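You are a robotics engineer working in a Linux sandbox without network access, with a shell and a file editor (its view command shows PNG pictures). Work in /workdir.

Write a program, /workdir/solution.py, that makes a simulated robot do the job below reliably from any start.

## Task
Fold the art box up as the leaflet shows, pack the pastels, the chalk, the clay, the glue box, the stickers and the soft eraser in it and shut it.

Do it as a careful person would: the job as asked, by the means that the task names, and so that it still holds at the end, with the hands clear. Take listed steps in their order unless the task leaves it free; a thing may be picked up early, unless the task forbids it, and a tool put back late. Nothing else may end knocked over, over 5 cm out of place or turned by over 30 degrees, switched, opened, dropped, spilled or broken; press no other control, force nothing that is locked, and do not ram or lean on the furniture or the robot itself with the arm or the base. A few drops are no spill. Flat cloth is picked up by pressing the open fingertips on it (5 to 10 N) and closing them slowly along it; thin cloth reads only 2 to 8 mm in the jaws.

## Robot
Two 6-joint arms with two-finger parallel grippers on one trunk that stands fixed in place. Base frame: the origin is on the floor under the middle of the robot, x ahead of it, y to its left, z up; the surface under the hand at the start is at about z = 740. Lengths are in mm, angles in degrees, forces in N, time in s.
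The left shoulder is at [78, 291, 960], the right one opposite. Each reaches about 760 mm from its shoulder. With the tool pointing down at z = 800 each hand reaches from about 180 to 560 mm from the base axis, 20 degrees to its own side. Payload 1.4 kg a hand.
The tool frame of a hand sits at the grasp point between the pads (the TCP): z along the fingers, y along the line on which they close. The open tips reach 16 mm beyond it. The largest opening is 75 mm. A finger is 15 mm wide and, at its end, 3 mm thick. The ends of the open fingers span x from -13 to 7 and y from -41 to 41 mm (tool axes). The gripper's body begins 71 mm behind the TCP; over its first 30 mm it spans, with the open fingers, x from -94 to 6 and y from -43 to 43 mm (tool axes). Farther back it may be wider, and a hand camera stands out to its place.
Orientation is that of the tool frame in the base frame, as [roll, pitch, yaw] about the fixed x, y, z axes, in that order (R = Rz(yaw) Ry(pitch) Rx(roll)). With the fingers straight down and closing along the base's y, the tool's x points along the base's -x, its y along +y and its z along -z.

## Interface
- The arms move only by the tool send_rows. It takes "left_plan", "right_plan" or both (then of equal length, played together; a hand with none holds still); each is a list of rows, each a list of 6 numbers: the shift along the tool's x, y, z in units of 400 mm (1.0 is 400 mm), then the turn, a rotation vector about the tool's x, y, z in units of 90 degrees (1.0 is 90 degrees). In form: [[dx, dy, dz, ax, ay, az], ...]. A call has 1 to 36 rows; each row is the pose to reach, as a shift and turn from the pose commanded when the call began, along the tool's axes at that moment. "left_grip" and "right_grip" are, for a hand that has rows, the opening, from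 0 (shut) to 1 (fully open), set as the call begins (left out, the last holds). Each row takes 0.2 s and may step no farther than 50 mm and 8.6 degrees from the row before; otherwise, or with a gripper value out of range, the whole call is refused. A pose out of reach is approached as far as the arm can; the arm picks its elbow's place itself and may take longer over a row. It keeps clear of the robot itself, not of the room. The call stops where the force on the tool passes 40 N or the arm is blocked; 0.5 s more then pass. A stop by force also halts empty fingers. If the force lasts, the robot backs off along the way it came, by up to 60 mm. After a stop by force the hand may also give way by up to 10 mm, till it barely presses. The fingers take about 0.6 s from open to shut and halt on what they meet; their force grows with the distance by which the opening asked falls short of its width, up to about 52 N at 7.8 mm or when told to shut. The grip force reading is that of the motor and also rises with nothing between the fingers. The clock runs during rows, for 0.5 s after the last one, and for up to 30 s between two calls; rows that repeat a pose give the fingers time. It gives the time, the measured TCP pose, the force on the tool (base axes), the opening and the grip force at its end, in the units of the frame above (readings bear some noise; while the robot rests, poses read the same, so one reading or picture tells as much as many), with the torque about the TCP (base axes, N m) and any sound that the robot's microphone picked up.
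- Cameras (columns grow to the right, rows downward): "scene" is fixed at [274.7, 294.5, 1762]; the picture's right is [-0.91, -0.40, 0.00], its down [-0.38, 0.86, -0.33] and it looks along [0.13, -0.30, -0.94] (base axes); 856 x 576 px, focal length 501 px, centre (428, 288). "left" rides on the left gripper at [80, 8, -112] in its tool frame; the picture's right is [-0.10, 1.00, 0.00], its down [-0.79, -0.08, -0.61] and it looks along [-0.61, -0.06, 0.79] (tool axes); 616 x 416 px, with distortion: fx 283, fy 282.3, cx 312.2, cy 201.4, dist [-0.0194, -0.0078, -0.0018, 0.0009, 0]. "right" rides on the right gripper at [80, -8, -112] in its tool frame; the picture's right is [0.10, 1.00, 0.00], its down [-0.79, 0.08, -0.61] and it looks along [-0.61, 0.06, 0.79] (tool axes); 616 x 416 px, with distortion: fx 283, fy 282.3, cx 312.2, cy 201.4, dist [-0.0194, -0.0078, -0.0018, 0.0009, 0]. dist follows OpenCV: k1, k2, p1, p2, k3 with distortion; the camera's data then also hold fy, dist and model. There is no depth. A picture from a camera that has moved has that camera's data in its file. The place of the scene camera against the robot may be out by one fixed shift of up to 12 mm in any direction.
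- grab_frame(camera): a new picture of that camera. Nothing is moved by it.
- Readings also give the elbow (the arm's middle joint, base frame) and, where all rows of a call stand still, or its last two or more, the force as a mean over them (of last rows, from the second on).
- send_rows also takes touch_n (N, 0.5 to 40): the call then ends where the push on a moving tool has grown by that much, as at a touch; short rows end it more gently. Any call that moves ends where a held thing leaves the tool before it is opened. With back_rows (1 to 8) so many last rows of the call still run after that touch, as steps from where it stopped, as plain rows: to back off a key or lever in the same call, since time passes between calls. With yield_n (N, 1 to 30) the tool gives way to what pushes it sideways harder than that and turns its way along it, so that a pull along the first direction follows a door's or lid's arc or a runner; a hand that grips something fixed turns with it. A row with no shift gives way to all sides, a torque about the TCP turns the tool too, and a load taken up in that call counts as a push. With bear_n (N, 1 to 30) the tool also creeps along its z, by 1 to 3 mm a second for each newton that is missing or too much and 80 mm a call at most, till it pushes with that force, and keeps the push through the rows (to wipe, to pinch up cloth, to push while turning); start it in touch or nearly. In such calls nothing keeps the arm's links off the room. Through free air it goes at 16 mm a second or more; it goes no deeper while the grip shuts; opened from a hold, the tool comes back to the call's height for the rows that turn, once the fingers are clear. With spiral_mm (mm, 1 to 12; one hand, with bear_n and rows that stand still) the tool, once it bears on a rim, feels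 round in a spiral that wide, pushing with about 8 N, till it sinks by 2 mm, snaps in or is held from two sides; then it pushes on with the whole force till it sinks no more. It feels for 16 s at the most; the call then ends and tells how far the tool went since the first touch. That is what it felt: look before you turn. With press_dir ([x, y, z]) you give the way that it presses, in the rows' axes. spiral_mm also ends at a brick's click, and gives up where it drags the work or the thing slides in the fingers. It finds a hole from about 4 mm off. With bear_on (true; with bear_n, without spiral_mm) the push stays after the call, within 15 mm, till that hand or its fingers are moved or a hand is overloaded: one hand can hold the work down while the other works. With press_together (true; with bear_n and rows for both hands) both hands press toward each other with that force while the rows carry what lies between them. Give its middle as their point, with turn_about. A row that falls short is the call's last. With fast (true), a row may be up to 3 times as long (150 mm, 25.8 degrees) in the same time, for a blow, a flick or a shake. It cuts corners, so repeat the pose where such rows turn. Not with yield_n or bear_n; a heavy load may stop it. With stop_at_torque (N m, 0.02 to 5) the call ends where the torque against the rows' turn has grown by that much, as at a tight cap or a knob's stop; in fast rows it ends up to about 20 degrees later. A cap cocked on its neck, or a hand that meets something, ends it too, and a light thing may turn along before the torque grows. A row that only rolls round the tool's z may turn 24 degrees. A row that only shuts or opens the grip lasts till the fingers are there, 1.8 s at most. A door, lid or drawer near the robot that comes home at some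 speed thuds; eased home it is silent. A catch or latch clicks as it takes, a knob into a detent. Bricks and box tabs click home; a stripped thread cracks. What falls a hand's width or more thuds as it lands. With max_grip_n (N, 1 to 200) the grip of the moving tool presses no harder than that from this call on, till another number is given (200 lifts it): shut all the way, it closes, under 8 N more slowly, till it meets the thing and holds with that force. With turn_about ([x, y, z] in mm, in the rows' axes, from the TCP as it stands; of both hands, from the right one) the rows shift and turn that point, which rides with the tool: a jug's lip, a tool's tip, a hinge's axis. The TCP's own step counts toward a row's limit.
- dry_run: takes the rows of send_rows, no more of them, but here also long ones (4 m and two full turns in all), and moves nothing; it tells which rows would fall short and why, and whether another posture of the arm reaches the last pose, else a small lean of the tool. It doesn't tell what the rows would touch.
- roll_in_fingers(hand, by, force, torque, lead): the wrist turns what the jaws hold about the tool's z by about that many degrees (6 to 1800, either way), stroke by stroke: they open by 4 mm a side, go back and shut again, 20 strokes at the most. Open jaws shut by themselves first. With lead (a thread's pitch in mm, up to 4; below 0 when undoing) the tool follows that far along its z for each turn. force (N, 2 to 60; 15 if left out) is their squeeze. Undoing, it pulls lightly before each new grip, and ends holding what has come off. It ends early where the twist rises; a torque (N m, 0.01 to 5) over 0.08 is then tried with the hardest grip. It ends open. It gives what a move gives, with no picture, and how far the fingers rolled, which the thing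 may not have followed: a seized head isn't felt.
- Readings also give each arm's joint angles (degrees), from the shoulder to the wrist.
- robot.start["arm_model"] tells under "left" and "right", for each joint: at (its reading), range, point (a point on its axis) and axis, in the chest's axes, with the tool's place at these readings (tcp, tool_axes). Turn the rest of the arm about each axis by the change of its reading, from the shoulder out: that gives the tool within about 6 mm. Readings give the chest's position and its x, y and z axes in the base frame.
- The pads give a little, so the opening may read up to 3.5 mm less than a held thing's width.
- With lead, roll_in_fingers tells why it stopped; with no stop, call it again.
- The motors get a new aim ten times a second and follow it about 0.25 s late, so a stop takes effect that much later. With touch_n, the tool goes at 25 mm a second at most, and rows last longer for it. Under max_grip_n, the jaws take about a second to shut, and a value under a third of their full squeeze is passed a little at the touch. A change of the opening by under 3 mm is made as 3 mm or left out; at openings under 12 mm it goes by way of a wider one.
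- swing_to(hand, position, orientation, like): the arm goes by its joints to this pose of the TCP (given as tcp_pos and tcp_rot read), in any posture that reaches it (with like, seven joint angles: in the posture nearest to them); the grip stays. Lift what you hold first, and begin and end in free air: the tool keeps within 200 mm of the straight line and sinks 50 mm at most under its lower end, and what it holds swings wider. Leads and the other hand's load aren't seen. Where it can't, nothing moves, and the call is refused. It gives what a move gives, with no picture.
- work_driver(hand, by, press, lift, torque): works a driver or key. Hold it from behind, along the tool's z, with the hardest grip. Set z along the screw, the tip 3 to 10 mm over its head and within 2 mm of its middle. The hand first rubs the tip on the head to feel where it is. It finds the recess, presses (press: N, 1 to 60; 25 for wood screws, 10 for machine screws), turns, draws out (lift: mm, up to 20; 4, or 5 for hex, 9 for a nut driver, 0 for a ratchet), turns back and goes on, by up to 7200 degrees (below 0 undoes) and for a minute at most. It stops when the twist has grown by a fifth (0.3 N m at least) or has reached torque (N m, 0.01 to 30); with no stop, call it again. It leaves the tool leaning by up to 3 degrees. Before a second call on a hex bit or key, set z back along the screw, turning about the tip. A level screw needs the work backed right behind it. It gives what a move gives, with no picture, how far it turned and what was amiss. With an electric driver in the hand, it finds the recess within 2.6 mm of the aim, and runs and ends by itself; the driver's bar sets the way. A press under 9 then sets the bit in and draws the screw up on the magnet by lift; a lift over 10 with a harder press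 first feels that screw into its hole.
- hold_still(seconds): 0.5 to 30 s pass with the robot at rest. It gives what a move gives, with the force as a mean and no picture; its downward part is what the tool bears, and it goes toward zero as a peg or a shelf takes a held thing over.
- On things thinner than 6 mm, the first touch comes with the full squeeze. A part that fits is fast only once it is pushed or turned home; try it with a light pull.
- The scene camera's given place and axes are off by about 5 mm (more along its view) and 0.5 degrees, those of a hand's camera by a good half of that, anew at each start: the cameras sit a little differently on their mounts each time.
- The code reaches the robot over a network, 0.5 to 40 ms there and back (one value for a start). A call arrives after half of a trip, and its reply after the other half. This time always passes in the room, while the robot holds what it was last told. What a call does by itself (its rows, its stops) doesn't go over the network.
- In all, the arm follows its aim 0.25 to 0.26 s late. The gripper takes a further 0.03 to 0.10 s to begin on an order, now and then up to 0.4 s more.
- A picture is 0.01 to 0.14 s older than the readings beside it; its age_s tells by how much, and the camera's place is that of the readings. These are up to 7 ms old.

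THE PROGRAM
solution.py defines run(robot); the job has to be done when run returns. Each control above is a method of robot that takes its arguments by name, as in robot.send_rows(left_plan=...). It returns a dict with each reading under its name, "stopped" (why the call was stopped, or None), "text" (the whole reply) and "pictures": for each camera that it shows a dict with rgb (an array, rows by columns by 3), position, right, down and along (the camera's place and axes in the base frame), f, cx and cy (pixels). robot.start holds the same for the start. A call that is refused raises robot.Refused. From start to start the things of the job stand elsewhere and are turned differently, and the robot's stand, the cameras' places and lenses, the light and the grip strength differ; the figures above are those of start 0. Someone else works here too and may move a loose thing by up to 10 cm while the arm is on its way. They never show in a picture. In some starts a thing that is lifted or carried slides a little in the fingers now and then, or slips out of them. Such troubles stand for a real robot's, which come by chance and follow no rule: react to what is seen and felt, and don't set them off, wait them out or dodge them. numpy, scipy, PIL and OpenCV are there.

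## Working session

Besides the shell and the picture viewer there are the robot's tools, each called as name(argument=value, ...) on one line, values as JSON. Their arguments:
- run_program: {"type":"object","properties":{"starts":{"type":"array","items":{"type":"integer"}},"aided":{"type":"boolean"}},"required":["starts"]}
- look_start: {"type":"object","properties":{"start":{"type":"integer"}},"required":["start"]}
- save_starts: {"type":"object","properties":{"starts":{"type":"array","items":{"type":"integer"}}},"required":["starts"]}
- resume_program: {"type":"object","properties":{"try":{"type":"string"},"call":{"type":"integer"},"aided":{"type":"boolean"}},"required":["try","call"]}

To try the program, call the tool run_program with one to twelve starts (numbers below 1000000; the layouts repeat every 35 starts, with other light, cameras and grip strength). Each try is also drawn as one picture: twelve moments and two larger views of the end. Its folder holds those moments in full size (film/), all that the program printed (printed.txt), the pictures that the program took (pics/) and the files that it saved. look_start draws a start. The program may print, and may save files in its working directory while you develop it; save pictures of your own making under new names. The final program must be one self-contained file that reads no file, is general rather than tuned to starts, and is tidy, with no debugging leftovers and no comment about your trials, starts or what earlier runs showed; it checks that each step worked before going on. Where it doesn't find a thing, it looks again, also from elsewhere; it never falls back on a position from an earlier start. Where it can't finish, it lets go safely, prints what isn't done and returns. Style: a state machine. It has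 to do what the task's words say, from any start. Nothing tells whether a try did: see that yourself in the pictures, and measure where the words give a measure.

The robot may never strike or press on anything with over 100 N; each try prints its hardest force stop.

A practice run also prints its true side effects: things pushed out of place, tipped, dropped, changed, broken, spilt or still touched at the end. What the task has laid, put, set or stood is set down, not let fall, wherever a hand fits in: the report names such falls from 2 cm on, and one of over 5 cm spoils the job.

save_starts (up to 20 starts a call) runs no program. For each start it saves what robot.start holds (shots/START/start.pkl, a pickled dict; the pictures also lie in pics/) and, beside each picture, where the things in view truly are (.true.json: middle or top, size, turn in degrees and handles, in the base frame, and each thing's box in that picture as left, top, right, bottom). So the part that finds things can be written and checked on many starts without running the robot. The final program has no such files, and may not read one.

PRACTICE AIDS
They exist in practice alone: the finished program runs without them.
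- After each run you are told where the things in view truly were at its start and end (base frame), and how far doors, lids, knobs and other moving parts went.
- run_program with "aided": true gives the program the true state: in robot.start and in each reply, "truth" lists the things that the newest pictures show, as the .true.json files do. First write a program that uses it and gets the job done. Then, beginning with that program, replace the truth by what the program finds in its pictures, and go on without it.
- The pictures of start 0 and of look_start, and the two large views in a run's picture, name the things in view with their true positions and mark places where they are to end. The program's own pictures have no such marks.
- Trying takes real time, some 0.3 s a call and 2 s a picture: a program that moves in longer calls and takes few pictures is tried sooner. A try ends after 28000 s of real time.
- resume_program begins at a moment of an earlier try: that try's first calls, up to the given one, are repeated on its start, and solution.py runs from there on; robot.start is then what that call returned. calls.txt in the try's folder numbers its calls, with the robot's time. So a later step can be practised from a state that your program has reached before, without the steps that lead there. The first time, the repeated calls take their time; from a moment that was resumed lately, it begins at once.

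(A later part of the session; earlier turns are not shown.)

```bash
cd /workdir; cat src/d_view.py src/e_where.py
```

```text
# ---------------------------------------------------------------- pictures

# A hue is (log red / green, log blue / green). All but the wood's own are taken relative to the table's wood.
WOOD_HUE, CARD_HUE = np.array([0.21, -0.34]), np.array([-0.2, 0.29])


def twist(v):
    """The motion of a small shift and a turn in degrees."""
    return pose(v[:3], rotv(np.radians(v[3:])))


def untwist(T):
    return np.r_[T[:3, 3], np.degrees(logr(T[:3, :3]))]


def sample(image, pixels):
    """An image's values at a grid of places between its pixels."""
    return cv2.remap(image, pixels.astype(np.float32), None, cv2.INTER_LINEAR, borderMode=cv2.BORDER_CONSTANT)


def reflected(picture):
    """A picture and its camera's data as they would be in the mirrored room."""
    flip, rgb = np.array([1, -1, 1]), picture['rgb'][:, ::-1]
    return {**picture, 'rgb': rgb, 'cx': rgb.shape[1] - 1 - picture['cx'], 'position': picture['position'] * flip,
            'along': picture['along'] * flip, 'right': -picture['right'] * flip,
            'dist': picture.get('dist', np.zeros(5)) * [1, 1, 1, -1, 1]}


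class Camera:
    """A camera, what its given place is off by, and the hue that wood has in its pictures."""

    def __init__(self, name, arm=None):
        self.name, self.arm, self.mount, self.wood = name, arm, np.zeros(6), None
        self.seat = self.latest = None  # its pose in the tool frame, and its latest view
        self.wobble = np.repeat([1.5, 0.35] if arm else [0.7, 0.05], 3)  # how far off a single picture may be


class View:
    """A picture, the pose that it was taken from, and which of its pixels are not hidden by the robot."""

    def __init__(self, camera, picture, balls):
        self.camera, self.q = camera, camera.arm and camera.arm.q
        self.given = pose(picture['position'], aim(picture['along'], picture['right']))
        self.focal = np.array([picture['f'], picture.get('fy', picture['f'])])
        self.centre, self.distortion = np.array([picture['cx'], picture['cy']]), picture.get('dist', np.zeros(5))
        self.pose = self.expected()
        if camera.arm:
            camera.seat = inv(camera.arm.kin.forward(self.q)) @ self.pose
        camera.latest = self
        rgb = np.ascontiguousarray(picture['rgb'], np.float32)
        self.blue = cv2.GaussianBlur(rgb[..., 2], (0, 0), 0.7)
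        red, light, blue = cv2.split(np.log(cv2.GaussianBlur(rgb, (0, 0), 1) + 4))
        hue = cv2.merge([red - light, blue - light])
        self.free = self.clear_of(*balls, light)
        if camera.wood is None:
            camera.wood = self.wood_hue(hue)
        self.hue = (hue - camera.wood).astype(np.float16)
        self.card, wood = self.like(CARD_HUE, 0.3), self.like((0, 0), 0.15)
        light -= np.median(np.r_[light[::4, ::4][wood[::4, ::4] > 0.9], 4.8])
        self.blank = (self.card * np.clip(light / 0.15 + 1, 0, 1) - wood).astype(np.float16)  # 1 on lit card, -1 on wood

    def expected(self, mount=None, kin=None):
        """The camera's pose by the calibration."""
        arm, T = self.camera.arm, self.given @ twist(self.camera.mount if mount is None else mount)
        return T if arm is None else (kin or arm.kin).forward(self.q) @ inv(arm.plain.forward(self.q)) @ T

    def wood_hue(self, hue):
        """The hue, near the usual one, that much of the table ahead has, with the card's hue beside it."""
        pixels = self.project(np.stack(np.meshgrid(range(350, 700, 8), range(-400, 400, 8), [TABLE]), -1)[:, :, 0])
        hues = sample(hue, pixels)[sample(self.free, pixels) > 0.9]

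        def near(middle, radius):
            return hues[np.linalg.norm(hues - middle, axis=1) < radius]

        wood = max(WOOD_HUE + list(itertools.product(np.arange(-0.2, 0.21, 0.02), repeat=2)),
                   key=lambda wood: len(near(wood, 0.04)) ** 0.5 + 0.7 * len(near(wood + CARD_HUE, 0.05)) ** 0.5)
        return np.median(np.vstack([near(wood, 0.06), wood]), 0)

    def like(self, hue, reach):
        """For each pixel 1 if it has this hue, falling to 0 at reach from it."""
        return np.clip(1.5 - 1.5 * cv2.magnitude(*cv2.split(self.hue - np.float32(hue))) / reach, 0, 1)

    def project(self, points):
        """The pixels of points; far outside the picture for what is behind the camera."""
        x, y, z = np.moveaxis(app(inv(self.pose), points), -1, 0)
        x, y = np.where(z > 20, x / np.maximum(z, 20), 9), y / np.maximum(z, 20)
        k1, k2, p1, p2, k3 = self.distortion
        r = np.minimum(x * x + y * y, 3)
        gain = 1 + r * (k1 + r * (k2 + r * k3))
        bent = x * gain + 2 * p1 * x * y + p2 * (r + 2 * x * x), y * gain + p1 * (r + 2 * y * y) + 2 * p2 * x * y
        return np.stack(bent, -1) * self.focal + self.centre

    def clear_of(self, centres, radii, light):
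        """1 for the pixels that show neither these balls, nor the dark parts next to them, nor the trunk."""
        hidden = np.zeros(self.blue.shape, np.uint8)
        hulls = self.project(centres[:, None] + np.where(radii > 30, 1.3 * radii, radii)[:, None, None] * SPHERE)
        for hull in hulls[app(inv(self.pose), centres)[:, 2] - radii > 20]:
            cv2.fillConvexPoly(hidden, cv2.convexHull(hull.astype(np.int32)), 1)
        if self.camera.arm:
            dark = light < np.median(light[hidden > 0]) + 0.45
            hidden |= cv2.morphologyEx(cv2.dilate(hidden, np.ones((61, 61))) & dark, cv2.MORPH_OPEN, np.ones((5, 5)))
        slab = self.project(np.array(list(itertools.product(*TRUNK.T))))
        if np.abs(slab).max() < 2000:
            cv2.fillConvexPoly(hidden, cv2.convexHull(slab.astype(np.int32)), 1)
        hidden = cv2.morphologyEx(hidden, cv2.MORPH_CLOSE, np.ones((13, 13)))
        return cv2.erode(1 - hidden, np.ones((7, 7)), borderValue=0).astype(np.float32)

    def steps_across(self, pixels, normals, radius, outline=False):
        """How strong an edge of card there is at each whole pixel within radius along each normal.

        With outline, only edges count that have something else than card beyond them.
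        """
        line = pixels[:, None] + np.arange(-radius - 4, radius + 5)[:, None] * normals[:, None]
        along = normals[:, None, ::-1] * [1.5, -1.5]
        blue = (sample(self.blue, line - along) + sample(self.blue, line) + sample(self.blue, line + along)) / 3
        card, free = sample(self.card, line), sample(self.free, line)
        drop = (blue[:, 2:-4] - blue[:, 4:-2]) / (np.maximum(blue[:, :-6], blue[:, 6:]) + 10)
        if outline:
            drop = np.maximum(drop, 0) * np.clip(1.3 - card[:, 6:], 0, 1)
        return np.maximum(drop, -0.7 * drop) * card[:, :-6] * free[:, :-6] * free[:, 6:]


SPHERE = unit([p for p in itertools.product((-1, 0, 1), repeat=3) if any(p)])


# ---------------------------------------------------------------- finding things on the table

CELL = 4
GRID = np.stack(np.meshgrid(np.arange(40, 900, CELL), np.arange(-820, 820, CELL), indexing='ij'), -1).astype(float)
Thing = namedtuple('Thing', 'size hue')
THINGS = {
    'pastels': Thing((92, 54, 17), (0.08, 0.8)),
    'glue box': Thing((72, 40, 20), (-0.85, 0.29)),
    'stickers': Thing((50, 50, 20), (-0.03, -0.74)),
    'chalk': Thing((85, 36, 21), (-0.62, 0.7)),
    'clay': Thing((75, 30, 18), (0.36, -0.36)),
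    'soft eraser': Thing((60, 26, 16), (0.3, 0.45)),
}


class Block(namedtuple('Block', 'pose size')):
    """A solid with square corners."""

    def room(self, centres, radii):
        beyond = np.abs(app(inv(self.pose), centres)) - np.asarray(self.size) / 2
        return np.linalg.norm(np.maximum(beyond, 0), axis=-1) + np.minimum(beyond.max(-1), 0) - radii

    def aligned(self, other):
        """The same solid, with its frame turned to lie as nearly as it can like that of another."""
        turn = yaw_of(other.pose) - yaw_of(self.pose)
        return Block(self.pose @ pose(R=Rz(turn - wrap(turn, 90 if self.size[0] == self.size[1] else 180))), self.size)

    def top(self):
        return self.pose[2, 3] + self.size[2] / 2

    def bottom(self):
        return self.pose[2, 3] - self.size[2] / 2

    def outline(self):
        """Points all over its middle plane."""
        return app(self.pose, np.array(list(itertools.product(np.linspace(-0.5, 0.5, 7), np.linspace(-0.5, 0.5, 4), [0]))) * self.size)

    def corners(self):
        return app(self.pose, np.array(list(itertools.product((-0.5, 0.5), repeat=3))) * self.size)


def from_above(views, images, height=0):
    """For each cell of the table: the images' mean value there, and how many of the views see it."""
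    total = seen = 0
    for view, image in zip(views, images):
        points = np.dstack([GRID, np.full(GRID.shape[:2], TABLE + height)])
        pixels, steep = view.project(points), np.clip(-4 * unit(points - view.pose[:3, 3])[..., 2] - 0.6, 0, 1)
        total, seen = total + steep * sample(image * view.free, pixels), seen + steep * sample(view.free, pixels)
    return (total / (seen + 0.3)).astype(np.float32), seen


def footprint(box, margin=0):
    """The cells that lie under the box or within margin of it."""
    cells = np.zeros(GRID.shape[:2], np.uint8)
    for name in NAMES:
        corners = (box.corners(name)[:, :2] - GRID[0, 0]) / CELL
        cv2.fillConvexPoly(cells, np.round(corners[:, ::-1]).astype(np.int32), 1)
    return ndimage.distance_transform_edt(1 - cells) * CELL <= margin


def blank_guesses(views):
    """The places that look like card of the flat blank's shape amid wood, the likeliest first."""
    middle, half, boxes = np.array(GRID.shape[:2]) // 2, 100, []
    shape = Box(on_table(*GRID[tuple(middle)], 0))
    inner, outer = (footprint(shape, margin)[tuple(slice(k - half, k + half + 1) for k in middle)] for margin in (0, 30))
    kernel = (inner / inner.sum() - (outer ^ inner) / (outer ^ inner).sum()).astype(np.float32)
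    for names in (['scene'], ['left'], ['right'], ['scene', 'left', 'right']):
        some = [view for view in views if view.camera.name in names]
        evidence, guesses = from_above(some, [view.blank for view in some])[0], []
        for yaw in range(-180, 180, 4):
            turned = cv2.warpAffine(kernel, cv2.getRotationMatrix2D((half, half), yaw, 1), kernel.shape)
            score = cv2.filter2D(evidence, -1, turned, borderType=cv2.BORDER_CONSTANT) * (GRID[..., 0] < 650)
            guesses.append((score.max(), *GRID.reshape(-1, 2)[score.argmax()], yaw))
        best = max(guesses)
        reverse = max(guess for guess in guesses if abs(wrap(guess[3] - best[3])) > 120)
        boxes += [Box(on_table(*guess[1:])) for guess in (best, reverse)]
    return sorted(boxes, key=lambda box: -sum(max(swivel(box, view, 10)[1], 0) for view in views))


def find_blank(views):
    """The flat blank, with the cameras calibrated on it; None if the pictures do not bear out any guess."""
    for box in blank_guesses(views)[:4]:
        for view in views:
            view.camera.mount = np.zeros(6)
            if view.camera.arm:
                view.camera.arm.kin = Kinematics(view.camera.arm.side, 0 * ARM_DOUBT)
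        for doubt in (10, 6, 3):
            box, sighted = calibrate(box, views, doubt)
        if len(sighted) > 0.6 * len(views):
            return box
    return None


class Table:
    """The table's front edge, the walls round the table and what stands on it."""
    LEAN = 0.3  # how far the leaflet leans back for each mm of its height

    def __init__(self, views, blank, things):
        wood, seen = from_above(views, (view.like((0, 0), 0.15) for view in views))
        known = footprint(blank, 12)
        for block in things:
            known |= block.room(np.dstack([GRID, np.full(known.shape, block.pose[2, 3])]), 0) < 25
        votes = np.where(known, 0, (wood - 0.45) * np.minimum(seen, 1))
        self.pose = self.front_edge(votes, blank)
        x, y = np.moveaxis(app(inv(self.pose), np.dstack([GRID, 0 * seen]))[..., :2], -1, 0)
        bare = ndimage.binary_opening((wood * seen > 0.6) | (wood > 0.5) | known, np.ones((3, 3))) & (x > 0)
        parts = ndimage.label(bare)[0]
        bare = parts == np.bincount(parts[parts > 0]).argmax()
        self.walls = []
        for across, normal in ((x, (1, 0, 0)), (y, (0, 1, 0)), (-y, (0, -1, 0))):
            end = np.percentile(across[bare], 99.9)
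            beyond = (across > end + 10) & (across < end + 40) & (x > 0) & (seen > 0.5)
            if beyond.sum() > 100:
                self.walls.append((self.pose[:3, :3] @ normal, end + self.pose[:3, 3] @ self.pose[:3, :3] @ normal))
        clutter = ndimage.binary_opening(~bare & (x > 60) & (seen > 0.5), np.ones((17, 17)))
        self.clearance = (ndimage.distance_transform_edt(~clutter) * CELL).astype(np.float32)
        self.bare = bare

    @staticmethod
    def front_edge(votes, blank):
        """The frame, with x into the table, on the line ahead that has the most wood just behind it and the least just before."""
        near, best = np.linalg.norm(GRID - blank.floor[:2, 3], axis=-1) < 600, (-np.inf, None)
        for yaw in np.arange(-70, 70, 0.5):
            ahead = np.array([cos(yaw), sin(yaw)])
            depths = np.arange(100, max(blank.floor[:2, 3] @ ahead, 200), 2)
            score = np.correlate(np.histogram(GRID[near] @ ahead, depths, weights=votes[near])[0], np.repeat([-1, 1], 20), 'same')
            if score.max() > best[0]:
                best = score.max(), pose([*depths[score.argmax()] * ahead, TABLE], Rz(yaw))
        return best[1]

    def depth(self, points):
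        """How far behind the front edge each point lies."""
        return (points[..., :2] - self.pose[:2, 3]) @ self.pose[:2, 0]

    def room(self, centres, radii):
        cells = np.clip(np.round((centres[..., :2] - GRID[0, 0]) / CELL).astype(int), 0, np.array(GRID.shape[:2]) - 1)
        room = self.clearance[cells[..., 0], cells[..., 1]] + self.LEAN * np.clip(centres[..., 2] - radii - TABLE, 0, 100)
        for normal, end in self.walls:
            room = np.minimum(room, end - centres @ normal)
        return room - radii


COMPASS = np.stack([cos(np.arange(0, 360, 15)), sin(np.arange(0, 360, 15))])


def coloured(view, name):
    """1 for the pixels that have a thing's own colour, full or washed out."""
    hue = np.float32(THINGS[name].hue)
    reach = min(0.55 * np.linalg.norm(hue), 0.55 * np.linalg.norm(hue - CARD_HUE) + 0.05, 0.4)
    return ((view.like(hue, reach) + view.like(0.65 * hue, 0.45 * reach)) * view.free > 0).astype(np.uint8)


def in_sight(view, point, box, blocks):
    """1 for the pixels in which neither the robot, the box nor one of the blocks hides what lies round a point."""
    eye, hidden = view.pose[:3, 3], np.zeros(view.free.shape, np.uint8)
    shapes = [box.corners(name) for name in NAMES if app(inv(box[name]), [eye, point])[:, 2].prod() < 0]
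    for block in blocks:
        local = app(inv(block.pose), [eye, point]) / block.size
        if not ((local.min(0) > 0.5) | (local.max(0) < -0.5)).any():
            shapes.append(block.corners())
    for corners in shapes:
        if app(inv(view.pose), corners)[:, 2].min() > 20:
            cv2.fillConvexPoly(hidden, cv2.convexHull(view.project(corners).astype(np.int32)), 1)
    return view.free * (1 - hidden)


Patch = namedtuple('Patch', 'view rim scale')  # the scale is in pixels per mm


def patch_round(view, mask, point, length):
    """What has a thing's colour round a point; None if that is too little."""
    scale = view.focal[0] / np.linalg.norm(point - view.pose[:3, 3])
    size = int(6 * scale) // 2 * 2 + 3
    patches = cv2.morphologyEx(cv2.morphologyEx(mask, cv2.MORPH_CLOSE, np.ones((size, size))), cv2.MORPH_OPEN, np.ones((3, 3)))
    _, labels, stats, middles = cv2.connectedComponentsWithStats(patches)
    areas = stats[:, 4] / scale ** 2
    near = (np.linalg.norm(middles - view.project(point), axis=1) < (length / 2 + 20) * scale) & (areas > 60) & (areas < 9000)
    if areas[near].sum() < 400:
        return None
    return Patch(view, np.vstack(cv2.findContours(near[labels].astype(np.uint8), cv2.RETR_EXTERNAL, cv2.CHAIN_APPROX_NONE)[0])[:, 0], scale)


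def fit_thing(size, patches, point, box, blocks):
    """How badly a thing of this size that lies at the height of a point fits the patches, and the thing as it fits best."""
    shapes, best = [], (np.inf, None)
    for view, rim, scale in patches:
        sight = cv2.erode(in_sight(view, point + [0, 0, size[2] / 2], box, blocks), np.ones((int(2 * scale) * 2 + 7,) * 2))
        reaches = rim @ COMPASS
        whole = reaches[sight[rim[:, 1], rim[:, 0]] < 0.5].max(0, initial=-np.inf) < reaches.max(0) - 8 * scale
        if whole.sum() > 6:
            shapes.append((view, reaches.max(0), whole, scale))
    if max((whole.sum() for _, _, whole, _ in shapes), default=0) < 14:
        return best

    def lying(x, size):
        return Block(pose([*x[:2], point[2] + size[2] / 2], Rz(x[2])), size)

    def misses(x, size):
        corners = lying(x, size).corners()
        gaps = [((view.project(corners) @ COMPASS).max(0) - reach, whole, scale) for view, reach, whole, scale in shapes]
        return np.concatenate([np.where(whole, gap, np.minimum(gap, 0)) / (0.5 + scale) for gap, whole, scale in gaps])

    middle = optimize.least_squares(lambda x: misses([*x, 0], (size[1],) * 2 + size[2:]), point[:2], loss='soft_l1', max_nfev=8).x
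    for order, doubt in (((0, 1, 2), 1), ((0, 2, 1), 2), ((1, 2, 0), 2)):
        faces = tuple(size[k] for k in order)
        yaw = min(range(0, 180, 15), key=lambda yaw: np.abs(misses([*middle, yaw], faces)).sum())
        fit = optimize.least_squares(misses, [*middle, yaw], loss='cauchy', f_scale=2, args=(faces,), max_nfev=25)
        miss = doubt * np.minimum(np.abs(fit.fun), 6).sum() / sum(whole.sum() for _, _, whole, _ in shapes)
        if miss < best[0]:
            best = miss, lying(fit.x, faces)
    return best


def lies_flat(block, blocks):
    """Whether a thing lies by itself on the table or the box's floor, or else on one of the blocks."""
    if block.bottom() < TABLE + 4:
        return all(other.room(block.outline(), 0).min() > -6 for other in blocks)
    return any(abs(other.top() - block.bottom()) < 1 and other.room(block.pose[:3, 3] - [0, 0, block.size[2] / 2], 0) < 4 for other in blocks)


def find_thing(name, views, box, blocks=(), where=True, height=10):
    """A thing in one of the cells where, at about that height, amid the box and other blocks; None if it is not seen clearly."""
    size, masks = THINGS[name].size, [coloured(view, name) for view in views]
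    share = from_above(views, masks, height)[0]
    score = (cv2.GaussianBlur(share, (0, 0), 12 / CELL) - cv2.GaussianBlur(share, (0, 0), 45 / CELL)
             - 3 * cv2.dilate(np.maximum(cv2.blur(share, (30, 30)) - 0.45, 0), np.ones((41, 41)))) * where
    peaks = sorted(np.argwhere((score > 0.12) & (score == cv2.dilate(score, np.ones((21, 21))))).tolist(), key=lambda k: -score[tuple(k)])
    best = 3.2, None
    for point in (np.r_[GRID[tuple(k)], TABLE + height] for k in peaks[:4]):
        patches = list(filter(None, (patch_round(view, mask, point, size[0]) for view, mask in zip(views, masks))))
        levels = [TABLE + CARD * (outside(box.corners('floor')[:, :2], point) < 0)]
        levels += [block.top() for block in blocks if block.room(point, 0) < size[0]]
        for level in levels + [TABLE + 12, TABLE + 30, TABLE + 50]:
            if level in levels or best[0] > 1.5:
                miss, block = fit_thing(size, patches, np.r_[point[:2], level], box, blocks)
                miss = miss if block and lies_flat(block, blocks) else 1.3 * miss + 0.5
                best = min(best, (miss, block), key=lambda fit: fit[0])
    return best[1]
```

```bash
cd /workdir; cat src/e_track.py src/i_survey.py
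```

```text
# ---------------------------------------------------------------- fitting the box to pictures

NAMES = list(PANELS)


def lineage(name):
    """A panel and those that it hangs on."""
    return [name] + (lineage(PANELS[name].parent) if PANELS[name].parent else [])


def rim_points():
    """Points round each panel: its number, their place and outward way, and the panel whose crease they lie on."""
    flat, rows = Box(np.eye(4)), []
    for number, (name, panel) in enumerate(PANELS.items()):
        for a, b in zip(panel.outline, np.roll(panel.outline, -1, 0)):
            length = np.linalg.norm(b - a)
            count, outward = int(length / 5.5), unit(b - a)[::-1] * [1, -1]
            for part in (np.arange(count) + 0.5) / max(count, 1):
                place = a + (b - a) * (2 + part * (length - 4)) / length
                beyond, crease = app(flat[name], [*place + 0.5 * outward, 0]), 0
                for other, neighbour in PANELS.items():
                    joined = neighbour.parent == name or panel.parent == other
                    if joined and outside(neighbour.outline, app(inv(flat[other]), beyond)) < 0:
                        crease = max(number, NAMES.index(other))
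                if name != 'inner' or outward[0] < 0.9 or not 36 < abs(place[1]) < 78:  # the tabs are left out
                    rows.append((number, *place, 0, *outward, 0, crease))
    rows = np.array(rows)
    return rows[:, 0].astype(int), rows[:, 1:4], rows[:, 4:7], rows[:, 7].astype(int)


def half_planes(outline):
    outward = unit(np.roll(outline, -1, 0) - outline)[:, ::-1] * [1, -1]
    return np.resize(np.c_[outward, (outward * outline).sum(1)], (6, 3))


RIM_PANEL, RIM_PLACE, RIM_OUTWARD, RIM_CREASE = rim_points()
HALF_PLANES = np.array([half_planes(panel.outline) for panel in PANELS.values()])
CARRIES = {name: np.array([name in lineage(other) for other in NAMES]) for name in NAMES}
Edges = namedtuple('Edges', 'panel points pixels normals')


def rim_of(box, beyond=0):
    """The rim points of all panels, moved outward by beyond."""
    frames = np.array([box[name] for name in NAMES])[RIM_PANEL]
    return np.einsum('nij,nj->ni', frames[:, :3, :3], RIM_PLACE + beyond * RIM_OUTWARD) + frames[:, :3, 3]


def visible_edges(box, view, panels=CARRIES['floor']):
    """The points on the rims of these panels that the picture should show as edges."""
    frames, eye = np.array([box[name] for name in NAMES]), view.pose[:3, 3]
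    folded = np.array([True] + [abs(box.angles[name]) > 25 for name in NAMES[1:]])
    eyes = np.einsum('kij,ki->kj', frames[:, :3, :3], eye - frames[:, :3, 3])
    chosen = folded[RIM_CREASE] & panels[RIM_PANEL]
    panel = RIM_PANEL[chosen]
    R, face = frames[panel, :3, :3], np.sign(eyes[panel, 2:]) * [0, 0, CARD / 2]
    points = np.einsum('nij,nj->ni', R, RIM_PLACE[chosen] + face) + frames[panel, :3, 3]
    outward = np.einsum('nij,nj->ni', R, RIM_OUTWARD[chosen])
    pixels = view.project(points)
    along = view.project(points + np.cross(outward, R[:, :, 2])) - pixels
    normals = unit(along[:, ::-1] * [1, -1] + 1e-9)
    normals *= np.sign((normals * (view.project(points + outward) - pixels)).sum(1, keepdims=True))
    seen = sample(view.free, np.r_[pixels, [[-9, -9]]][None])[0, :-1] > 0.5
    seen &= np.abs(eyes[panel, 2]) > 0.08 * np.linalg.norm(points - eye, axis=1)
    panel, points, pixels, normals = panel[seen], points[seen], pixels[seen], normals[seen]
    local = (points - frames[:, None, :3, 3]) @ frames[:, :3, :3]
    behind = local[..., 2] * np.sign(eyes[:, 2:]) < -0.5
    part = np.where(behind, local[..., 2], 0) / np.where(behind, local[..., 2] - eyes[:, 2:], 1)
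    crossing = local[..., :2] + part[..., None] * (eyes[:, None, :2] - local[..., :2])
    covered = (crossing @ np.swapaxes(HALF_PLANES[..., :2], 1, 2) - HALF_PLANES[:, None, :, 2]).max(-1) < 1.5
    seen = ~(behind & covered).any(0)
    return Edges(panel[seen], points[seen], pixels[seen], normals[seen])


def support(box, views, panels=CARRIES['floor'], radius=2):
    """How many points of these panels' rims lie on edges in the pictures, and how many should."""
    found = count = 0
    for view in views:
        edges = visible_edges(box, view, panels)
        if len(edges.panel):
            strength = view.steps_across(edges.pixels, edges.normals, radius).max(1)
            found, count = found + (strength ** 2 / (strength ** 2 + 0.06 ** 2)).sum(), count + len(strength)
    return found, count


def borne_out(box, views):
    """The share of the box's edges that the pictures show."""
    found, count = support(box, views)
    return found / max(count, 1)


def match(view, edges, radius, outline=False):
    """How far along its normal each point is from the likeliest edge, and how sure that edge is."""
    strength = view.steps_across(edges.pixels, edges.normals, radius, outline)
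    before, here, after = strength[:, :-2], strength[:, 1:-1], strength[:, 2:]
    sure = here ** 2 / (here ** 2 + 0.08 ** 2) * (here >= before) * (here > after)
    best = np.argmax(sure * np.exp(-0.7 * (np.arange(-radius, radius + 1) / radius) ** 2), 1)
    before, here, after, sure = (a[np.arange(len(best)), best] for a in (before, here, after, sure))
    return best - radius + 0.5 * (before - after) / np.minimum(before - 2 * here + after, -1e-6) * (sure > 0), sure


def rates(view, edges, T):
    """How fast each point moves along its normal as it is shifted along and turned about the axes of T."""
    shifts = np.stack([((view.project(edges.points + 0.1 * axis) - edges.pixels) * edges.normals).sum(1) / 0.1
                       for axis in T[:3, :3].T], 1)
    return np.c_[shifts, np.radians(np.cross(app(inv(T), edges.points), shifts))]


Fit = namedtuple('Fit', 'box spread information')


def refine(box, views, spread, radii, wobble=None, panels=CARRIES['floor'], outline=False):
    """Moves the box, its creases and the views till the edges agree.

    spread gives how far off the floor (six values) and each crease may be, and the fit tells what is left of that.
    """
    creases = [name for name in spread if name != 'floor']
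    first = 6 + len(creases)
    sigmas = np.r_[spread.get('floor', np.full(6, 1e-3)), [spread[name] for name in creases],
                   np.ravel([view.camera.wobble if wobble is None else wobble for view in views])]
    prior, moved, information = np.diag(1 / sigmas ** 2), np.zeros(len(sigmas)), 0
    for radius in radii:
        slopes, errors, weights = [np.zeros((0, len(sigmas)))], [[]], [[]]
        for k, view in enumerate(views):
            edges = visible_edges(box, view, panels)
            if len(edges.panel):
                slope = np.zeros((len(edges.panel), len(sigmas)))
                slope[:, :6] = rates(view, edges, box.floor)
                for j, name in enumerate(creases):
                    slope[:, 6 + j] = -rates(view, edges, box[name])[:, 4] * CARRIES[name][edges.panel]
                slope[:, first + 6 * k:first + 6 * k + 6] = -rates(view, edges, view.pose)
                error, sure = match(view, edges, radius, outline)
                slopes, errors, weights = slopes + [slope], errors + [error], weights + [sure]
        slope, error, weight = np.vstack(slopes), np.concatenate(errors), np.concatenate(weights)
        step = np.zeros(len(sigmas))
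        for scale in np.geomspace(radius, max(radius / 5, 0.7), 6):
            trust = weight / (1 + ((error - slope @ step) / scale) ** 2) ** 1.5 / (2 + scale ** 2)
            information = slope.T @ (slope * trust[:, None])
            step = np.linalg.solve(information + prior, slope.T @ (trust * error) - prior @ moved)
        moved += step
        box = box.but(box.floor @ twist(step[:6]), **{name: box.angles[name] + step[6 + j] for j, name in enumerate(creases)})
        for view, shift in zip(views, step[first:].reshape(-1, 6)):
            view.pose = view.pose @ twist(shift)
    left = np.sqrt(np.diag(np.linalg.inv(information + prior)))
    return Fit(box, {'floor': left[:6], **dict(zip(creases, left[6:]))}, information)


def seek(box, views, crease, low, high):
    """The box with a crease at the angle between low and high that the pictures bear out best."""
    def score(angle):
        found, count = support(box.but(**{crease: angle}), views, CARRIES[crease], radius=4)
        return found - 0.55 * count - 0.1 * abs(angle - box.angles[crease])

    return box.but(**{crease: max(np.arange(low, high + 1, 2 if crease in ('back', 'lid') else 4.0), key=score)})


ON_TABLE, IN_HAND = np.array([5, 5, 0.3, 0.2, 0.2, 2]), np.array([4, 4, 3, 3, 1.5, 2])


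def track(box, views, ranges, doubt):
    """Fits the box to new pictures. The creases in ranges may be anywhere in them, and the floor is off by doubt."""
    known = ~np.any([CARRIES[name] for name in ranges] + [np.zeros(len(NAMES), bool)], 0)
    box = refine(box, views, {'floor': doubt}, (14, 10, 7, 5, 3), panels=known).box
    for name in ranges:
        box = seek(box, views, name, *ranges[name])
    spread = {name: 6 if name in ranges else 1.5 for name in NAMES[1:] if name in ranges or box.angles[name]}
    return refine(box, views, {'floor': doubt / 2, **spread}, (6, 4, 3, 2))


def locate(box, views):
    """The box, moved on the table to where its panels best cover what looks like card."""
    points = app(inv(box.floor), rim_of(box, -8))[::6]
    floors = np.array([box.floor @ pose([x, y, 0], R) for R in map(Rz, range(-42, 43, 6))
                       for x, y in itertools.product(range(-132, 133, 12), repeat=2)])
    points = points @ np.swapaxes(floors[:, :3, :3], 1, 2) + floors[:, None, :3, 3]
    scores = sum(sample((view.card - 2 * view.like((0, 0), 0.15) - 0.5) * view.free, view.project(points)).sum(1) for view in views)
    return box.but(floors[scores.argmax()])


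def swivel(box, view, most):
    """The turn of a view's camera that best puts card within the flat blank's outline and wood beyond it, and its score."""
    inner, outer = rim_of(box, -10), rim_of(box, 10)
    rim = np.flatnonzero(box.room(outer, 0) > 4)[::2]
    angles = np.array(list(itertools.product(np.linspace(-most, most, 13), repeat=3)))
    turns = Rotation.from_rotvec(angles, degrees=True).as_matrix()
    evidence = cv2.GaussianBlur(view.blank * view.free, (0, 0), 2)
    inner, outer = (sample(evidence, view.project(app(view.pose, app(inv(view.pose), points[rim]) @ turns)))
                    for points in (inner, outer))
    scores = (np.minimum(inner, -outer) + np.minimum(inner, 0)).sum(1) - 3 * ((angles / most) ** 2).sum(1)
    return pose(R=turns[scores.argmax()]), scores.max()


HAND_MOUNT_DOUBT, SCENE_MOUNT_DOUBT = np.repeat([2, 0.3], 3), np.repeat([8, 0.5], 3)
ARM_DOUBT = np.array([0.7, 0.6, 0.6, 3.5, 2.5, 3, 2, 3.5, 2, 0.3, 0.4])


def calibrate(box, views, doubt):
    """Fits the arms' errors, the cameras' mounts and the flat blank's place to pictures of the blank.

    doubt is how many degrees off the views may be.
    """
    sightings = []
    for view in views:
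        view.pose = view.expected()
        view.pose = view.pose @ swivel(box, view, doubt)[0]
        fit = refine(box, [view], {}, (20, 14, 9, 6, 4, 2, 2), np.repeat([20, 3], 3), outline=True)
        found, count = support(box, [view], radius=1)
        if found > max(25, 0.65 * count):
            spread = np.linalg.inv(fit.information[6:, 6:] + 1e-4 * np.eye(6)) + np.diag(view.camera.wobble ** 2) / 2
            sightings.append((view, inv(box.floor) @ view.pose, np.linalg.cholesky(np.linalg.inv(spread)).T))
    cameras = list(dict.fromkeys(view.camera for view in views))
    sigmas = np.ravel([np.r_[HAND_MOUNT_DOUBT if camera.arm else SCENE_MOUNT_DOUBT, ARM_DOUBT] for camera in cameras])

    def unpack(x):
        return {camera: (row[:6], camera.arm and Kinematics(camera.arm.side, row[6:]))
                for camera, row in zip(cameras, x[3:].reshape(len(cameras), -1))}

    def misses(x):
        floor, values = on_table(*x[:3]), unpack(x)
        rows = [root @ untwist(inv(floor @ seen) @ view.expected(*values[view.camera])) for view, seen, root in sightings]
        return np.concatenate([row / (1 + row @ row / 30) ** 0.35 for row in rows] + [x[3:] / sigmas, (x[:3] - start[:3]) / 50])

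    start = np.r_[box.floor[:2, 3], yaw_of(box.floor),
                  np.ravel([np.r_[camera.mount, camera.arm.kin.errors if camera.arm else 0 * ARM_DOUBT] for camera in cameras])]
    x = optimize.least_squares(misses, start, max_nfev=12).x
    for camera, (camera.mount, kin) in unpack(x).items():
        if camera.arm:
            camera.arm.kin = kin
    for view in views:
        view.pose = view.expected()
    return box.but(on_table(*x[:3])), [view for view, _, _ in sightings]


# ---------------------------------------------------------------- looking round

# where the left hand stands to look round (x, y, heading, pitch); the right one stands opposite, but not as far out
STATIONS = ((330, 230, -55, 5), (350, 300, -5, 15), (340, 310, 40, 5), (260, 470, 15, 0), (320, 310, -10, -15))
MORE_STATIONS = ((430, 330, 25, 10), (440, 200, -20, 5), (280, 320, 70, -10), (400, 330, -40, -10))


class Lookout(Body):
    """Finds the box, the things and the table, and keeps track of them."""
    table = None

    def rest(self, arm):
        """Takes an arm out of the way, to its own side."""
        if gap(arm.goal, REST[arm.side]).max() > 1:
            self.travel(arm, REST[arm.side])

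    def look_round(self, stations):
        """Pictures of the whole table, from both hands and from the scene camera."""
        views = []
        for x, y, heading, pitch in stations:
            for arm in (self.left, self.right):
                out, turn = (y, heading) if arm.name == 'left' or y < 400 else (330, 0)
                station = pose([x, -out * arm.kin.sign, 965], hand_down(-turn * arm.kin.sign, pitch))
                if self.margin(arm, [station], 75)[0] > 0:
                    with contextlib.suppress(NoWay):
                        self.travel(arm, station, 75)
            views += [self.see(self.left.camera), self.see(self.right.camera)]
            views += [self.see(self.scene)] if abs(heading) > 5 else []
        return views

    def look_at_blank(self, arm, count=5):
        """Pictures of the blank's corners from postures that differ as much as they can."""
        random = np.random.default_rng(0)
        corners = [app(self.box.floor, [x, y, 0]) for x in (-110, 110) for y in (-120, 120)]
        poses = np.array([tip_at(corners[k % 4], hand_down(*random.uniform([-100, -30, -30], [100, 30, 30])),
                                 (-20, 0, random.uniform(130, 220))) for k in range(600)])
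        poses = poses[self.margin(arm, poses, 75, touching=()) > 20]
        postures, chosen = arm.solve(poses)[0], []
        spacing = np.linalg.norm(postures - postures.mean(0), axis=1)
        for _ in range(min(count, len(poses))):
            chosen.append(spacing.argmax())
            spacing = np.linalg.norm(postures[:, None] - postures[chosen], axis=-1).min(1)
        views = []
        while chosen:
            chosen.sort(key=lambda k: -np.linalg.norm(postures[k] - arm.q))
            self.travel(arm, poses[chosen.pop()])
            views.append(self.see(arm.camera))
        self.rest(arm)
        return views

    def look(self, doubt=ON_TABLE, earlier=(), **ranges):
        """Brings the box up to date from all three cameras; if its edges are not where they were, it is sought anew."""
        if doubt is not IN_HAND:
            self.box = self.box.but(on_table(*self.box.floor[:2, 3], yaw_of(self.box.floor)))
        self.views = [self.see(camera) for camera in (self.scene, self.left.camera, self.right.camera)] + list(earlier)
        box = track(self.box, self.views, ranges, doubt).box
        share = borne_out(box, self.views)
        if share < 0.55 and doubt is not IN_HAND:
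            self.log('  lost', round(share, 2))
            for view in self.views:
                view.pose = view.expected()
            other = track(locate(self.box, self.views), self.views, ranges, 2.5 * ON_TABLE).box
            box = other if borne_out(other, self.views) > share + 0.1 else box
        self.box = box

    def vantage(self, arm, middle, sights, shun):
        """A pose, unlike those of the views in shun, from which the hand's camera sees the most of something round a point.

        For a view, sights gives each part's points that are in sight and how many it has in all.
        """
        random = np.random.default_rng(len(shun))
        poses = np.array([tip_at(middle, hand_down(*random.uniform([-130, -25, -25], [130, 30, 25])),
                                 random.uniform([-20, -40, 90], [30, 40, 210])) for _ in range(300)])
        poses = poses[self.margin(arm, poses, 75, touching=()) > 15][:60]
        partner, view = self.other(arm), copy.copy(arm.camera.latest)
        centres, radii = partner.kin.balls(partner.q, partner.opening)

        def worth(T):
            view.pose, shares = T @ arm.camera.seat, []
            for points, count in sights(view):
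                rays, balls = points - view.pose[:3, 3], centres - view.pose[:3, 3]
                along = np.clip(rays @ balls.T / (rays ** 2).sum(1, keepdims=True), 0, 1)
                shares.append(np.sqrt((np.linalg.norm(along[..., None] * rays[:, None] - balls, axis=-1) > radii + 12).all(1).sum() / count))
            alike = sum(np.exp(-np.linalg.norm(view.pose[:3, 3] - other.pose[:3, 3]) / 80) for other in shun)
            return np.mean(shares) + min(shares) - alike - gap(T, arm.pose) @ [0.0005, 0.002]

        return max(poses, key=worth, default=arm.pose)

    def face_panels(self, arm, ranges, shun=()):
        """Takes a hand to where its camera sees some panels wherever they are in their ranges."""
        states = [self.box] + [self.box.but(**{name: ends[k] for name, ends in ranges.items()}) for k in (0, 1)]

        def sights(view):
            return [(edges.points[edges.panel == k], (RIM_PANEL == k).sum()) for box in states
                    for edges in [visible_edges(box, view, np.isin(NAMES, list(ranges)))] for k in map(NAMES.index, ranges)]

        self.travel(arm, self.vantage(arm, np.mean([box.corners(name).mean(0) for box in states for name in ranges], 0), sights, shun), 75)

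    def face_thing(self, arm, name, shun=()):
        """Takes a hand to where its camera sees a thing and the room round it."""
        block = self.blocks[name]
        points = np.vstack([Block(block.pose, np.add(block.size, [more, more, 0])).corners() for more in (0, 12, 24)])

        def sights(view):
            sight = in_sight(view, block.pose[:3, 3], self.box, self.things(but=name))
            return [(points[sample(sight, view.project(points)[None])[0] > 0.5], len(points))]

        self.travel(arm, self.vantage(arm, block.pose[:3, 3], sights, shun), 75)

    def inspect(self, arm, doubt=ON_TABLE, **ranges):
        """Measures some creases with the help of a free hand, from one place after another till they are seen well."""
        earlier, expected = [], self.box.angles
        for _ in range(3):
            self.box = self.box.but(**expected)
            self.face_panels(arm, ranges, earlier)
            self.look(doubt, earlier, **ranges)
            earlier.append(arm.camera.latest)
            evidence = [support(self.box, self.views, np.isin(NAMES, name)) for name in ranges]
            self.log('  evidence', np.round(evidence).tolist())
            if all(found > max(0.5 * count, 8) for found, count in evidence):
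                return

    def things(self, but=None):
        return [block for name, block in self.blocks.items() if name in THINGS and name != but]

    def find_near(self, name, views, looks):
        """A thing that is near where it was: in these pictures or, after at least so many looks, in those of the nearer hand."""
        before = self.blocks[name]
        near = np.linalg.norm(GRID - before.pose[:2, 3], axis=-1) < 160
        arm = min((self.left, self.right), key=lambda arm: gap(arm.pose, before.pose)[0])
        for look in range(4):
            if look:
                with contextlib.suppress(NoWay):
                    self.face_thing(arm, name, [view for view in views if view.camera is arm.camera])
                views += [self.see(arm.camera), self.see(self.scene)]
            if look >= looks:
                block = find_thing(name, views, self.box, self.things(but=name), near, before.pose[2, 3] - TABLE)
                if block and (lies_flat(block, self.things(but=name)) or look > 1):
                    return block
        return None

    def find_again(self, name, views=(), looks=0):
        """Brings a thing up to date: from close by if it is near where it was, else by looking all round."""
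        views = list(views)
        block = self.find_near(name, views, looks) if name in self.blocks else None
        for stations in (STATIONS, MORE_STATIONS):
            if block is None:
                views += self.look_round(stations)
                block = find_thing(name, views, self.box, self.things(but=name))
                for arm in (self.left, self.right):
                    self.rest(arm)
        self.found(name, views, block)
        if block is None:
            if name in self.blocks and outside(self.box.corners('floor')[:, :2], self.blocks[name].pose[:3, 3]) > 0:
                del self.blocks[name]
            raise Trouble(f'the {name} is not to be seen')
        self.blocks[name] = block

    def survey(self):
        for arm in (self.left, self.right):
            self.anchor(arm)
        views = self.look_round(STATIONS)
        self.record(views)
        blank = find_blank(views)
        if blank is None:
            views += self.look_round(MORE_STATIONS)
            blank = find_blank(views)
        if blank is None:
            raise Trouble('the flat box is not to be seen')
        if blank.floor[1, 1] < 0 and self.mirror == 1:
            self.reset(-1)
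            return 'survey'
        self.box, self.blocks['table'] = blank, Table(views, blank, [])
        views += self.look_at_blank(self.right) + self.look_at_blank(self.left)
        self.box = calibrate(blank, views, 2)[0]
        self.record(views)
        for stations in ((), MORE_STATIONS):
            if any(name not in self.blocks for name in THINGS):
                views += self.look_round(stations)
                found = {name: find_thing(name, views, self.box, where=~footprint(self.box)) for name in THINGS}
                self.blocks.update({name: block for name, block in found.items() if block})
        self.table = self.blocks['table'] = Table(views, self.box, self.things())
        self.record(views)
        return 'plan_work'
```

```bash
cd /workdir; cat src/f_body.py
```

```text
# ---------------------------------------------------------------- moving the arms

class Trouble(Exception):
    """A step cannot be done as things stand."""


class NoWay(Trouble):
    """An arm cannot get where it should; it has run into nothing."""


class Step(namedtuple('Step', 'pose force point', defaults=((0, 0, 0), TIP))):
    """A pose of the tool, and the force with which a point of the tool is to push there."""

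    def moved(self, T):
        return Step(T @ self.pose, T[:3, :3] @ np.asarray(self.force, float), self.point)


def steps(path, T=np.eye(4)):
    """A pose, a step or a list of them as a list of steps, moved by T."""
    path = path if isinstance(path, list) else [path]
    return [(step if isinstance(step, Step) else Step(step)).moved(T) for step in path]


class Arm:
    """An arm's readings, and its kinematics both as read (plain) and as calibrated (kin)."""
    adrift = True  # whether the commanded pose is known only roughly
    holding = False  # whether the jaws are shut on something
    load = None  # the thing that it carries

    def __init__(self, side, mirror=1):
        self.side, self.mirror = side, mirror
        self.plain, self.kin = Kinematics(side), Kinematics(side, 0 * ARM_DOUBT)
        self.name = side if mirror == 1 else {'left': 'right', 'right': 'left'}[side]
        self.camera = Camera(self.name, self)
        self.command = self.goal = None

    def read(self, reply):
        self.q = np.array(reply[self.name + '_joint angles'], float)[JOINTS]
        turn = Rotation.from_euler('xyz', reply[self.name + '_tcp_rot'], degrees=True).as_matrix()
        self.reported = self.reflect(pose(reply[self.name + '_tcp_pos'], turn))
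        self.force = np.multiply(reply[self.name + '_wrist_force'], [1, self.mirror, 1])
        self.opening = reply[self.name + '_grip_width']
        if self.command is None:
            self.command = self.goal = self.reported

    def reflect(self, T):
        """Turns a pose as the robot has it into the one that the program has, or back."""
        return T * np.outer([1, self.mirror, 1, 1], [1, self.mirror, 1, 1])

    @property
    def pose(self):
        """Where the tool really is."""
        return self.kin.forward(self.q) @ inv(self.plain.forward(self.q)) @ self.reported

    def solve(self, poses):
        return self.kin.inverse(poses)

    def command_for(self, step):
        """The pose to command: beyond the step's by as much as the soft joints give under its force."""
        q, slack = self.solve(step.pose)
        if slack < -2:
            raise NoWay(f'a pose is out of reach of the {self.name} arm')
        T, points, axes = self.kin.chain(q)
        torques = np.cross(axes, (app(T, step.point) - points) / 1000) @ np.asarray(step.force, float)
        return self.plain.forward(q + np.degrees(torques / STIFFNESS) + torques * FLEX)


class Body:
    """Both arms, and what they have to keep clear of.

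    With mirror = -1 the program sees the robot and the room with left and right swapped.
    """

    def __init__(self, robot):
        self.robot, self.reply = robot, robot.start
        self.reset(1)

    def reset(self, mirror):
        self.left, self.right, self.scene = Arm('left', mirror), Arm('right', mirror), Camera('scene')
        self.mirror, self.box, self.blocks, self.heard = mirror, None, {}, ''
        self.note(self.reply)

    def note(self, reply):
        self.reply = {name: value for name, value in reply.items() if name != 'pictures'}
        for arm in (self.left, self.right):
            arm.read(reply)
        self.heard += ' '.join(line for line in reply.get('text', '').split('\n') if line.startswith('heard'))
        return reply

    def other(self, arm):
        return self.right if arm is self.left else self.left

    def see(self, camera):
        balls = [arm.kin.balls(arm.q, arm.opening) for arm in (self.left, self.right)]
        picture = self.robot.grab_frame(camera=camera.name)['pictures'][camera.name]
        return View(camera, picture if self.mirror == 1 else reflected(picture), [np.concatenate(part) for part in zip(*balls)])

    def anchor(self, arm):
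        """Commands a pose outright, so that rows count from a known one. The hand must be in free air."""
        T = arm.reflect(arm.command)
        turn = Rotation.from_matrix(T[:3, :3]).as_euler('xyz', degrees=True)
        self.note(self.robot.swing_to(hand=arm.name, position=T[:3, 3].tolist(), orientation=turn.tolist()))
        arm.adrift = False

    def room(self, arm, q, opening, box=None, other=None, touching=(), skip=()):
        """The least room round the arm in each posture.

        The fingers may meet the panels in touching, and with the floor the table; what is in skip does not count at all.
        """
        centres, radii = arm.kin.balls(q, opening)
        hand = slice(FINGER_BALLS, len(radii) - 12)
        own = np.linalg.norm(centres[..., hand, None, :] - centres[..., None, -3:, :], axis=-1) - radii[hand, None] - radii[-3:] - 5
        centres, radii = centres[..., :-1, :], radii[:-1]
        if arm.load is not None:
            T = arm.kin.forward(q) @ arm.load.pose
            length, width, height = arm.load.size
            spots = np.array([(x * (length - height) / 2, y * (width - height) / 2, 0)
                              for x in (-1, -0.33, 0.33, 1) for y in (-1, 1)])
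            held = spots @ np.swapaxes(T[..., :3, :3], -1, -2) + T[..., None, :3, 3]
            centres, radii = np.concatenate([centres, held], -2), np.r_[radii, np.full(len(spots), height * 0.6)]
        room = Block(pose(TRUNK.mean(0)), TRUNK[1] - TRUNK[0]).room(centres, radii + 12)
        if 'partner' not in skip:
            partner = self.other(arm)
            others, other_radii = partner.kin.balls(partner.q if other is None else other, partner.opening)
            squares = (centres ** 2).sum(-1)[..., None] + (others ** 2).sum(-1) - 2 * centres @ others.T
            room = np.minimum(room, (np.sqrt(np.maximum(squares, 0)) - 1.25 * other_radii).min(-1) - 1.25 * radii - 4)
        for name, block in self.blocks.items():
            if name not in skip:
                room = np.minimum(room, block.room(centres, radii))
        if (box or self.box) is not None:
            room = np.minimum(room, (box or self.box).room(centres, radii, skip, touching))
        height = (centres[..., 2] - radii - TABLE)[..., FINGER_BALLS * ('floor' in touching):]
        return np.min([room.min(-1), height.min(-1), own.min((-1, -2))], 0)

    def margin(self, arm, poses, opening, box=None, other=None, touching=PANELS, skip=()):
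        """For each pose the least of the joints' slack and the room round the arm; below 0 it will not do."""
        q, margin = arm.solve(np.asarray(poses))
        reached = margin > 0
        if reached.any():
            room = self.room(arm, q[reached], np.broadcast_to(opening, margin.shape)[reached], box, other, touching, skip)
            margin[reached] = np.minimum(margin[reached], room)
        return margin

    def route(self, arm, goal, opening, skip=0):
        """Postures that lead to the goal through free air, and by how much they keep clear; skip rules out the likeliest."""
        first = arm.plain.inverse(arm.command)[0]
        last, slack = arm.solve(goal)
        if slack < -2:
            raise NoWay(f'a pose is out of reach of the {arm.name} arm')
        levers = np.array([8, 8, 6, 4, 3.5, 2.5])  # about how many mm the hand moves for a degree of each joint
        ends = self.room(arm, np.array([first, last]), opening)
        random, count = np.random.default_rng(skip), 160
        spread = np.linspace(0.2, 1, count)[:, None]

        def raised(q, level):
            heights, backs = random.uniform(0, [130, 80], (count, 2)).T * spread.T ** 0.5
            heights[:5], backs[:5] = level, 0
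            T = arm.kin.forward(q)
            lifted, slack = arm.solve(np.array([up(T @ pose([0, 0, -back]), height) for height, back in zip(heights, backs)]))
            return np.where(slack[:, None] > 0, lifted, q)

        starts, stops = raised(first, np.arange(5) * 40), raised(last, np.arange(5) * 40)
        middles = (starts + stops) / 2
        middles[5:] += (spread * random.normal([-4, -5, 0, 0, 0, 0], [18, 14, 18, 20, 20, 20], (count, 6)))[5:]
        routes = np.stack(np.broadcast_arrays(first, starts, np.clip(middles, *(LIMITS + [3, -3]).T), stops, last), 1)
        costs = np.linalg.norm(np.diff(routes, axis=1) * levers, axis=-1).sum(1)
        costs += 4 * (arm.load is not None) * arm.kin.forward(routes)[..., 2, 3].max(1)
        best = None
        for stops in routes[np.argsort(costs)[skip:]]:
            way = np.vstack([np.linspace(a, b, int(np.linalg.norm((a - b) * levers) / 25) + 2)[1:]
                             for a, b in zip(stops, stops[1:]) if np.abs(a - b).max() > 0.01] or [last])
            wanted = np.minimum(ends[0] + 0.1 * np.linalg.norm((way - first) * levers, axis=1),
                                ends[1] + 0.1 * np.linalg.norm((way - last) * levers, axis=1))
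            spare = (self.room(arm, way, opening) - np.minimum(wanted - 3, 20)).min()
            if best is None or spare > best[1]:
                best = way, spare
            if spare >= 0:
                break
        return best

    def travel(self, arm, goal, opening=None):
        """Goes to a pose through free air."""
        for skip in (0, 10, 30):
            way, spare = self.route(arm, goal, max(arm.opening, opening or 0), skip)
            if spare < -22:
                raise NoWay(f'there is no free way for the {arm.name} arm')
            arm.goal, commands = goal, list(arm.plain.forward(way[(len(way) - 1) % 2::2]))
            try:
                self.play({arm: commands}, {} if opening is None else {arm: opening}, 49 if arm.load is None else 26, 8.4)
            except NoWay:
                continue
            if arm.adrift or (gap(arm.command, arm.reported) > [20, 8]).any():
                self.anchor(arm)
            return
        raise NoWay(f'the {arm.name} arm does not get where it should')

    def go(self, paths, openings=(), **options):
        """Moves one arm or both along straight lines through their steps."""
        paths = {arm: steps(path) for arm, path in paths.items()}
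        commands = {arm: [arm.command_for(step) for step in path] for arm, path in paths.items()}
        for arm, path in paths.items():
            arm.goal = path[-1].pose
        self.play(commands, dict(openings), **options)

    def grip(self, arm, opening, wait=3, **options):
        self.play({arm: [arm.command]}, {arm: opening}, wait=wait, **options)

    def play(self, commands, openings, stride=25, turn=8, wait=0, **options):
        """Sends the commanded poses as rows; wait rows more repeat the last."""
        rows = {arm: [arm.command] for arm in commands}
        for k in range(max(map(len, commands.values()))):
            legs = {arm: (rows[arm][-1], path[min(k, len(path) - 1)]) for arm, path in commands.items()}
            count = max(1, math.ceil(max((gap(*leg) / [stride, turn]).max() for leg in legs.values())))
            for arm, leg in legs.items():
                rows[arm] += [blend(*leg, (i + 1) / count) for i in range(count)]
        rows = {arm: path[1:] + path[-1:] * wait for arm, path in rows.items()}
        while any(rows.values()):
            call, done = dict(options), 36
            for arm, path in rows.items():
                shifts = [arm.reflect(inv(arm.command) @ row) for row in path[:done]]
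                call[arm.name + '_plan'] = [np.r_[T[:3, 3] / 400, logr(T[:3, :3]) / (np.pi / 2)].tolist() for T in shifts]
                if arm in openings:
                    call[arm.name + '_grip'] = float(np.clip(openings[arm] / 75, 0, 1))
                arm.holding = openings.get(arm, 0) == 0 and (arm.holding or openings.get(arm) == 0) and arm.opening > 0.7
            reply = self.note(self.robot.send_rows(**call))
            stop = reply['stopped'] or ''
            failed = stop or 'out of reach' in reply['text']
            for arm, path in rows.items():
                arm.command, arm.adrift = (arm.reported, True) if failed else (path[:done][-1], arm.adrift)
            if 'left the tool' in stop and not any(arm.holding and arm.name in stop for arm in rows):
                done = int(re.search(r'row (\d+)', stop + ' row 1')[1])  # the fingers only lost touch with something
                return self.play({arm: path[min(done, len(path) - 1):] for arm, path in rows.items()}, openings, stride, turn, **options)
            if failed:
                raise Trouble(f'an arm was {stop}') if stop else NoWay('a move fell short')
            rows = {arm: path[done:] for arm, path in rows.items()}
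```

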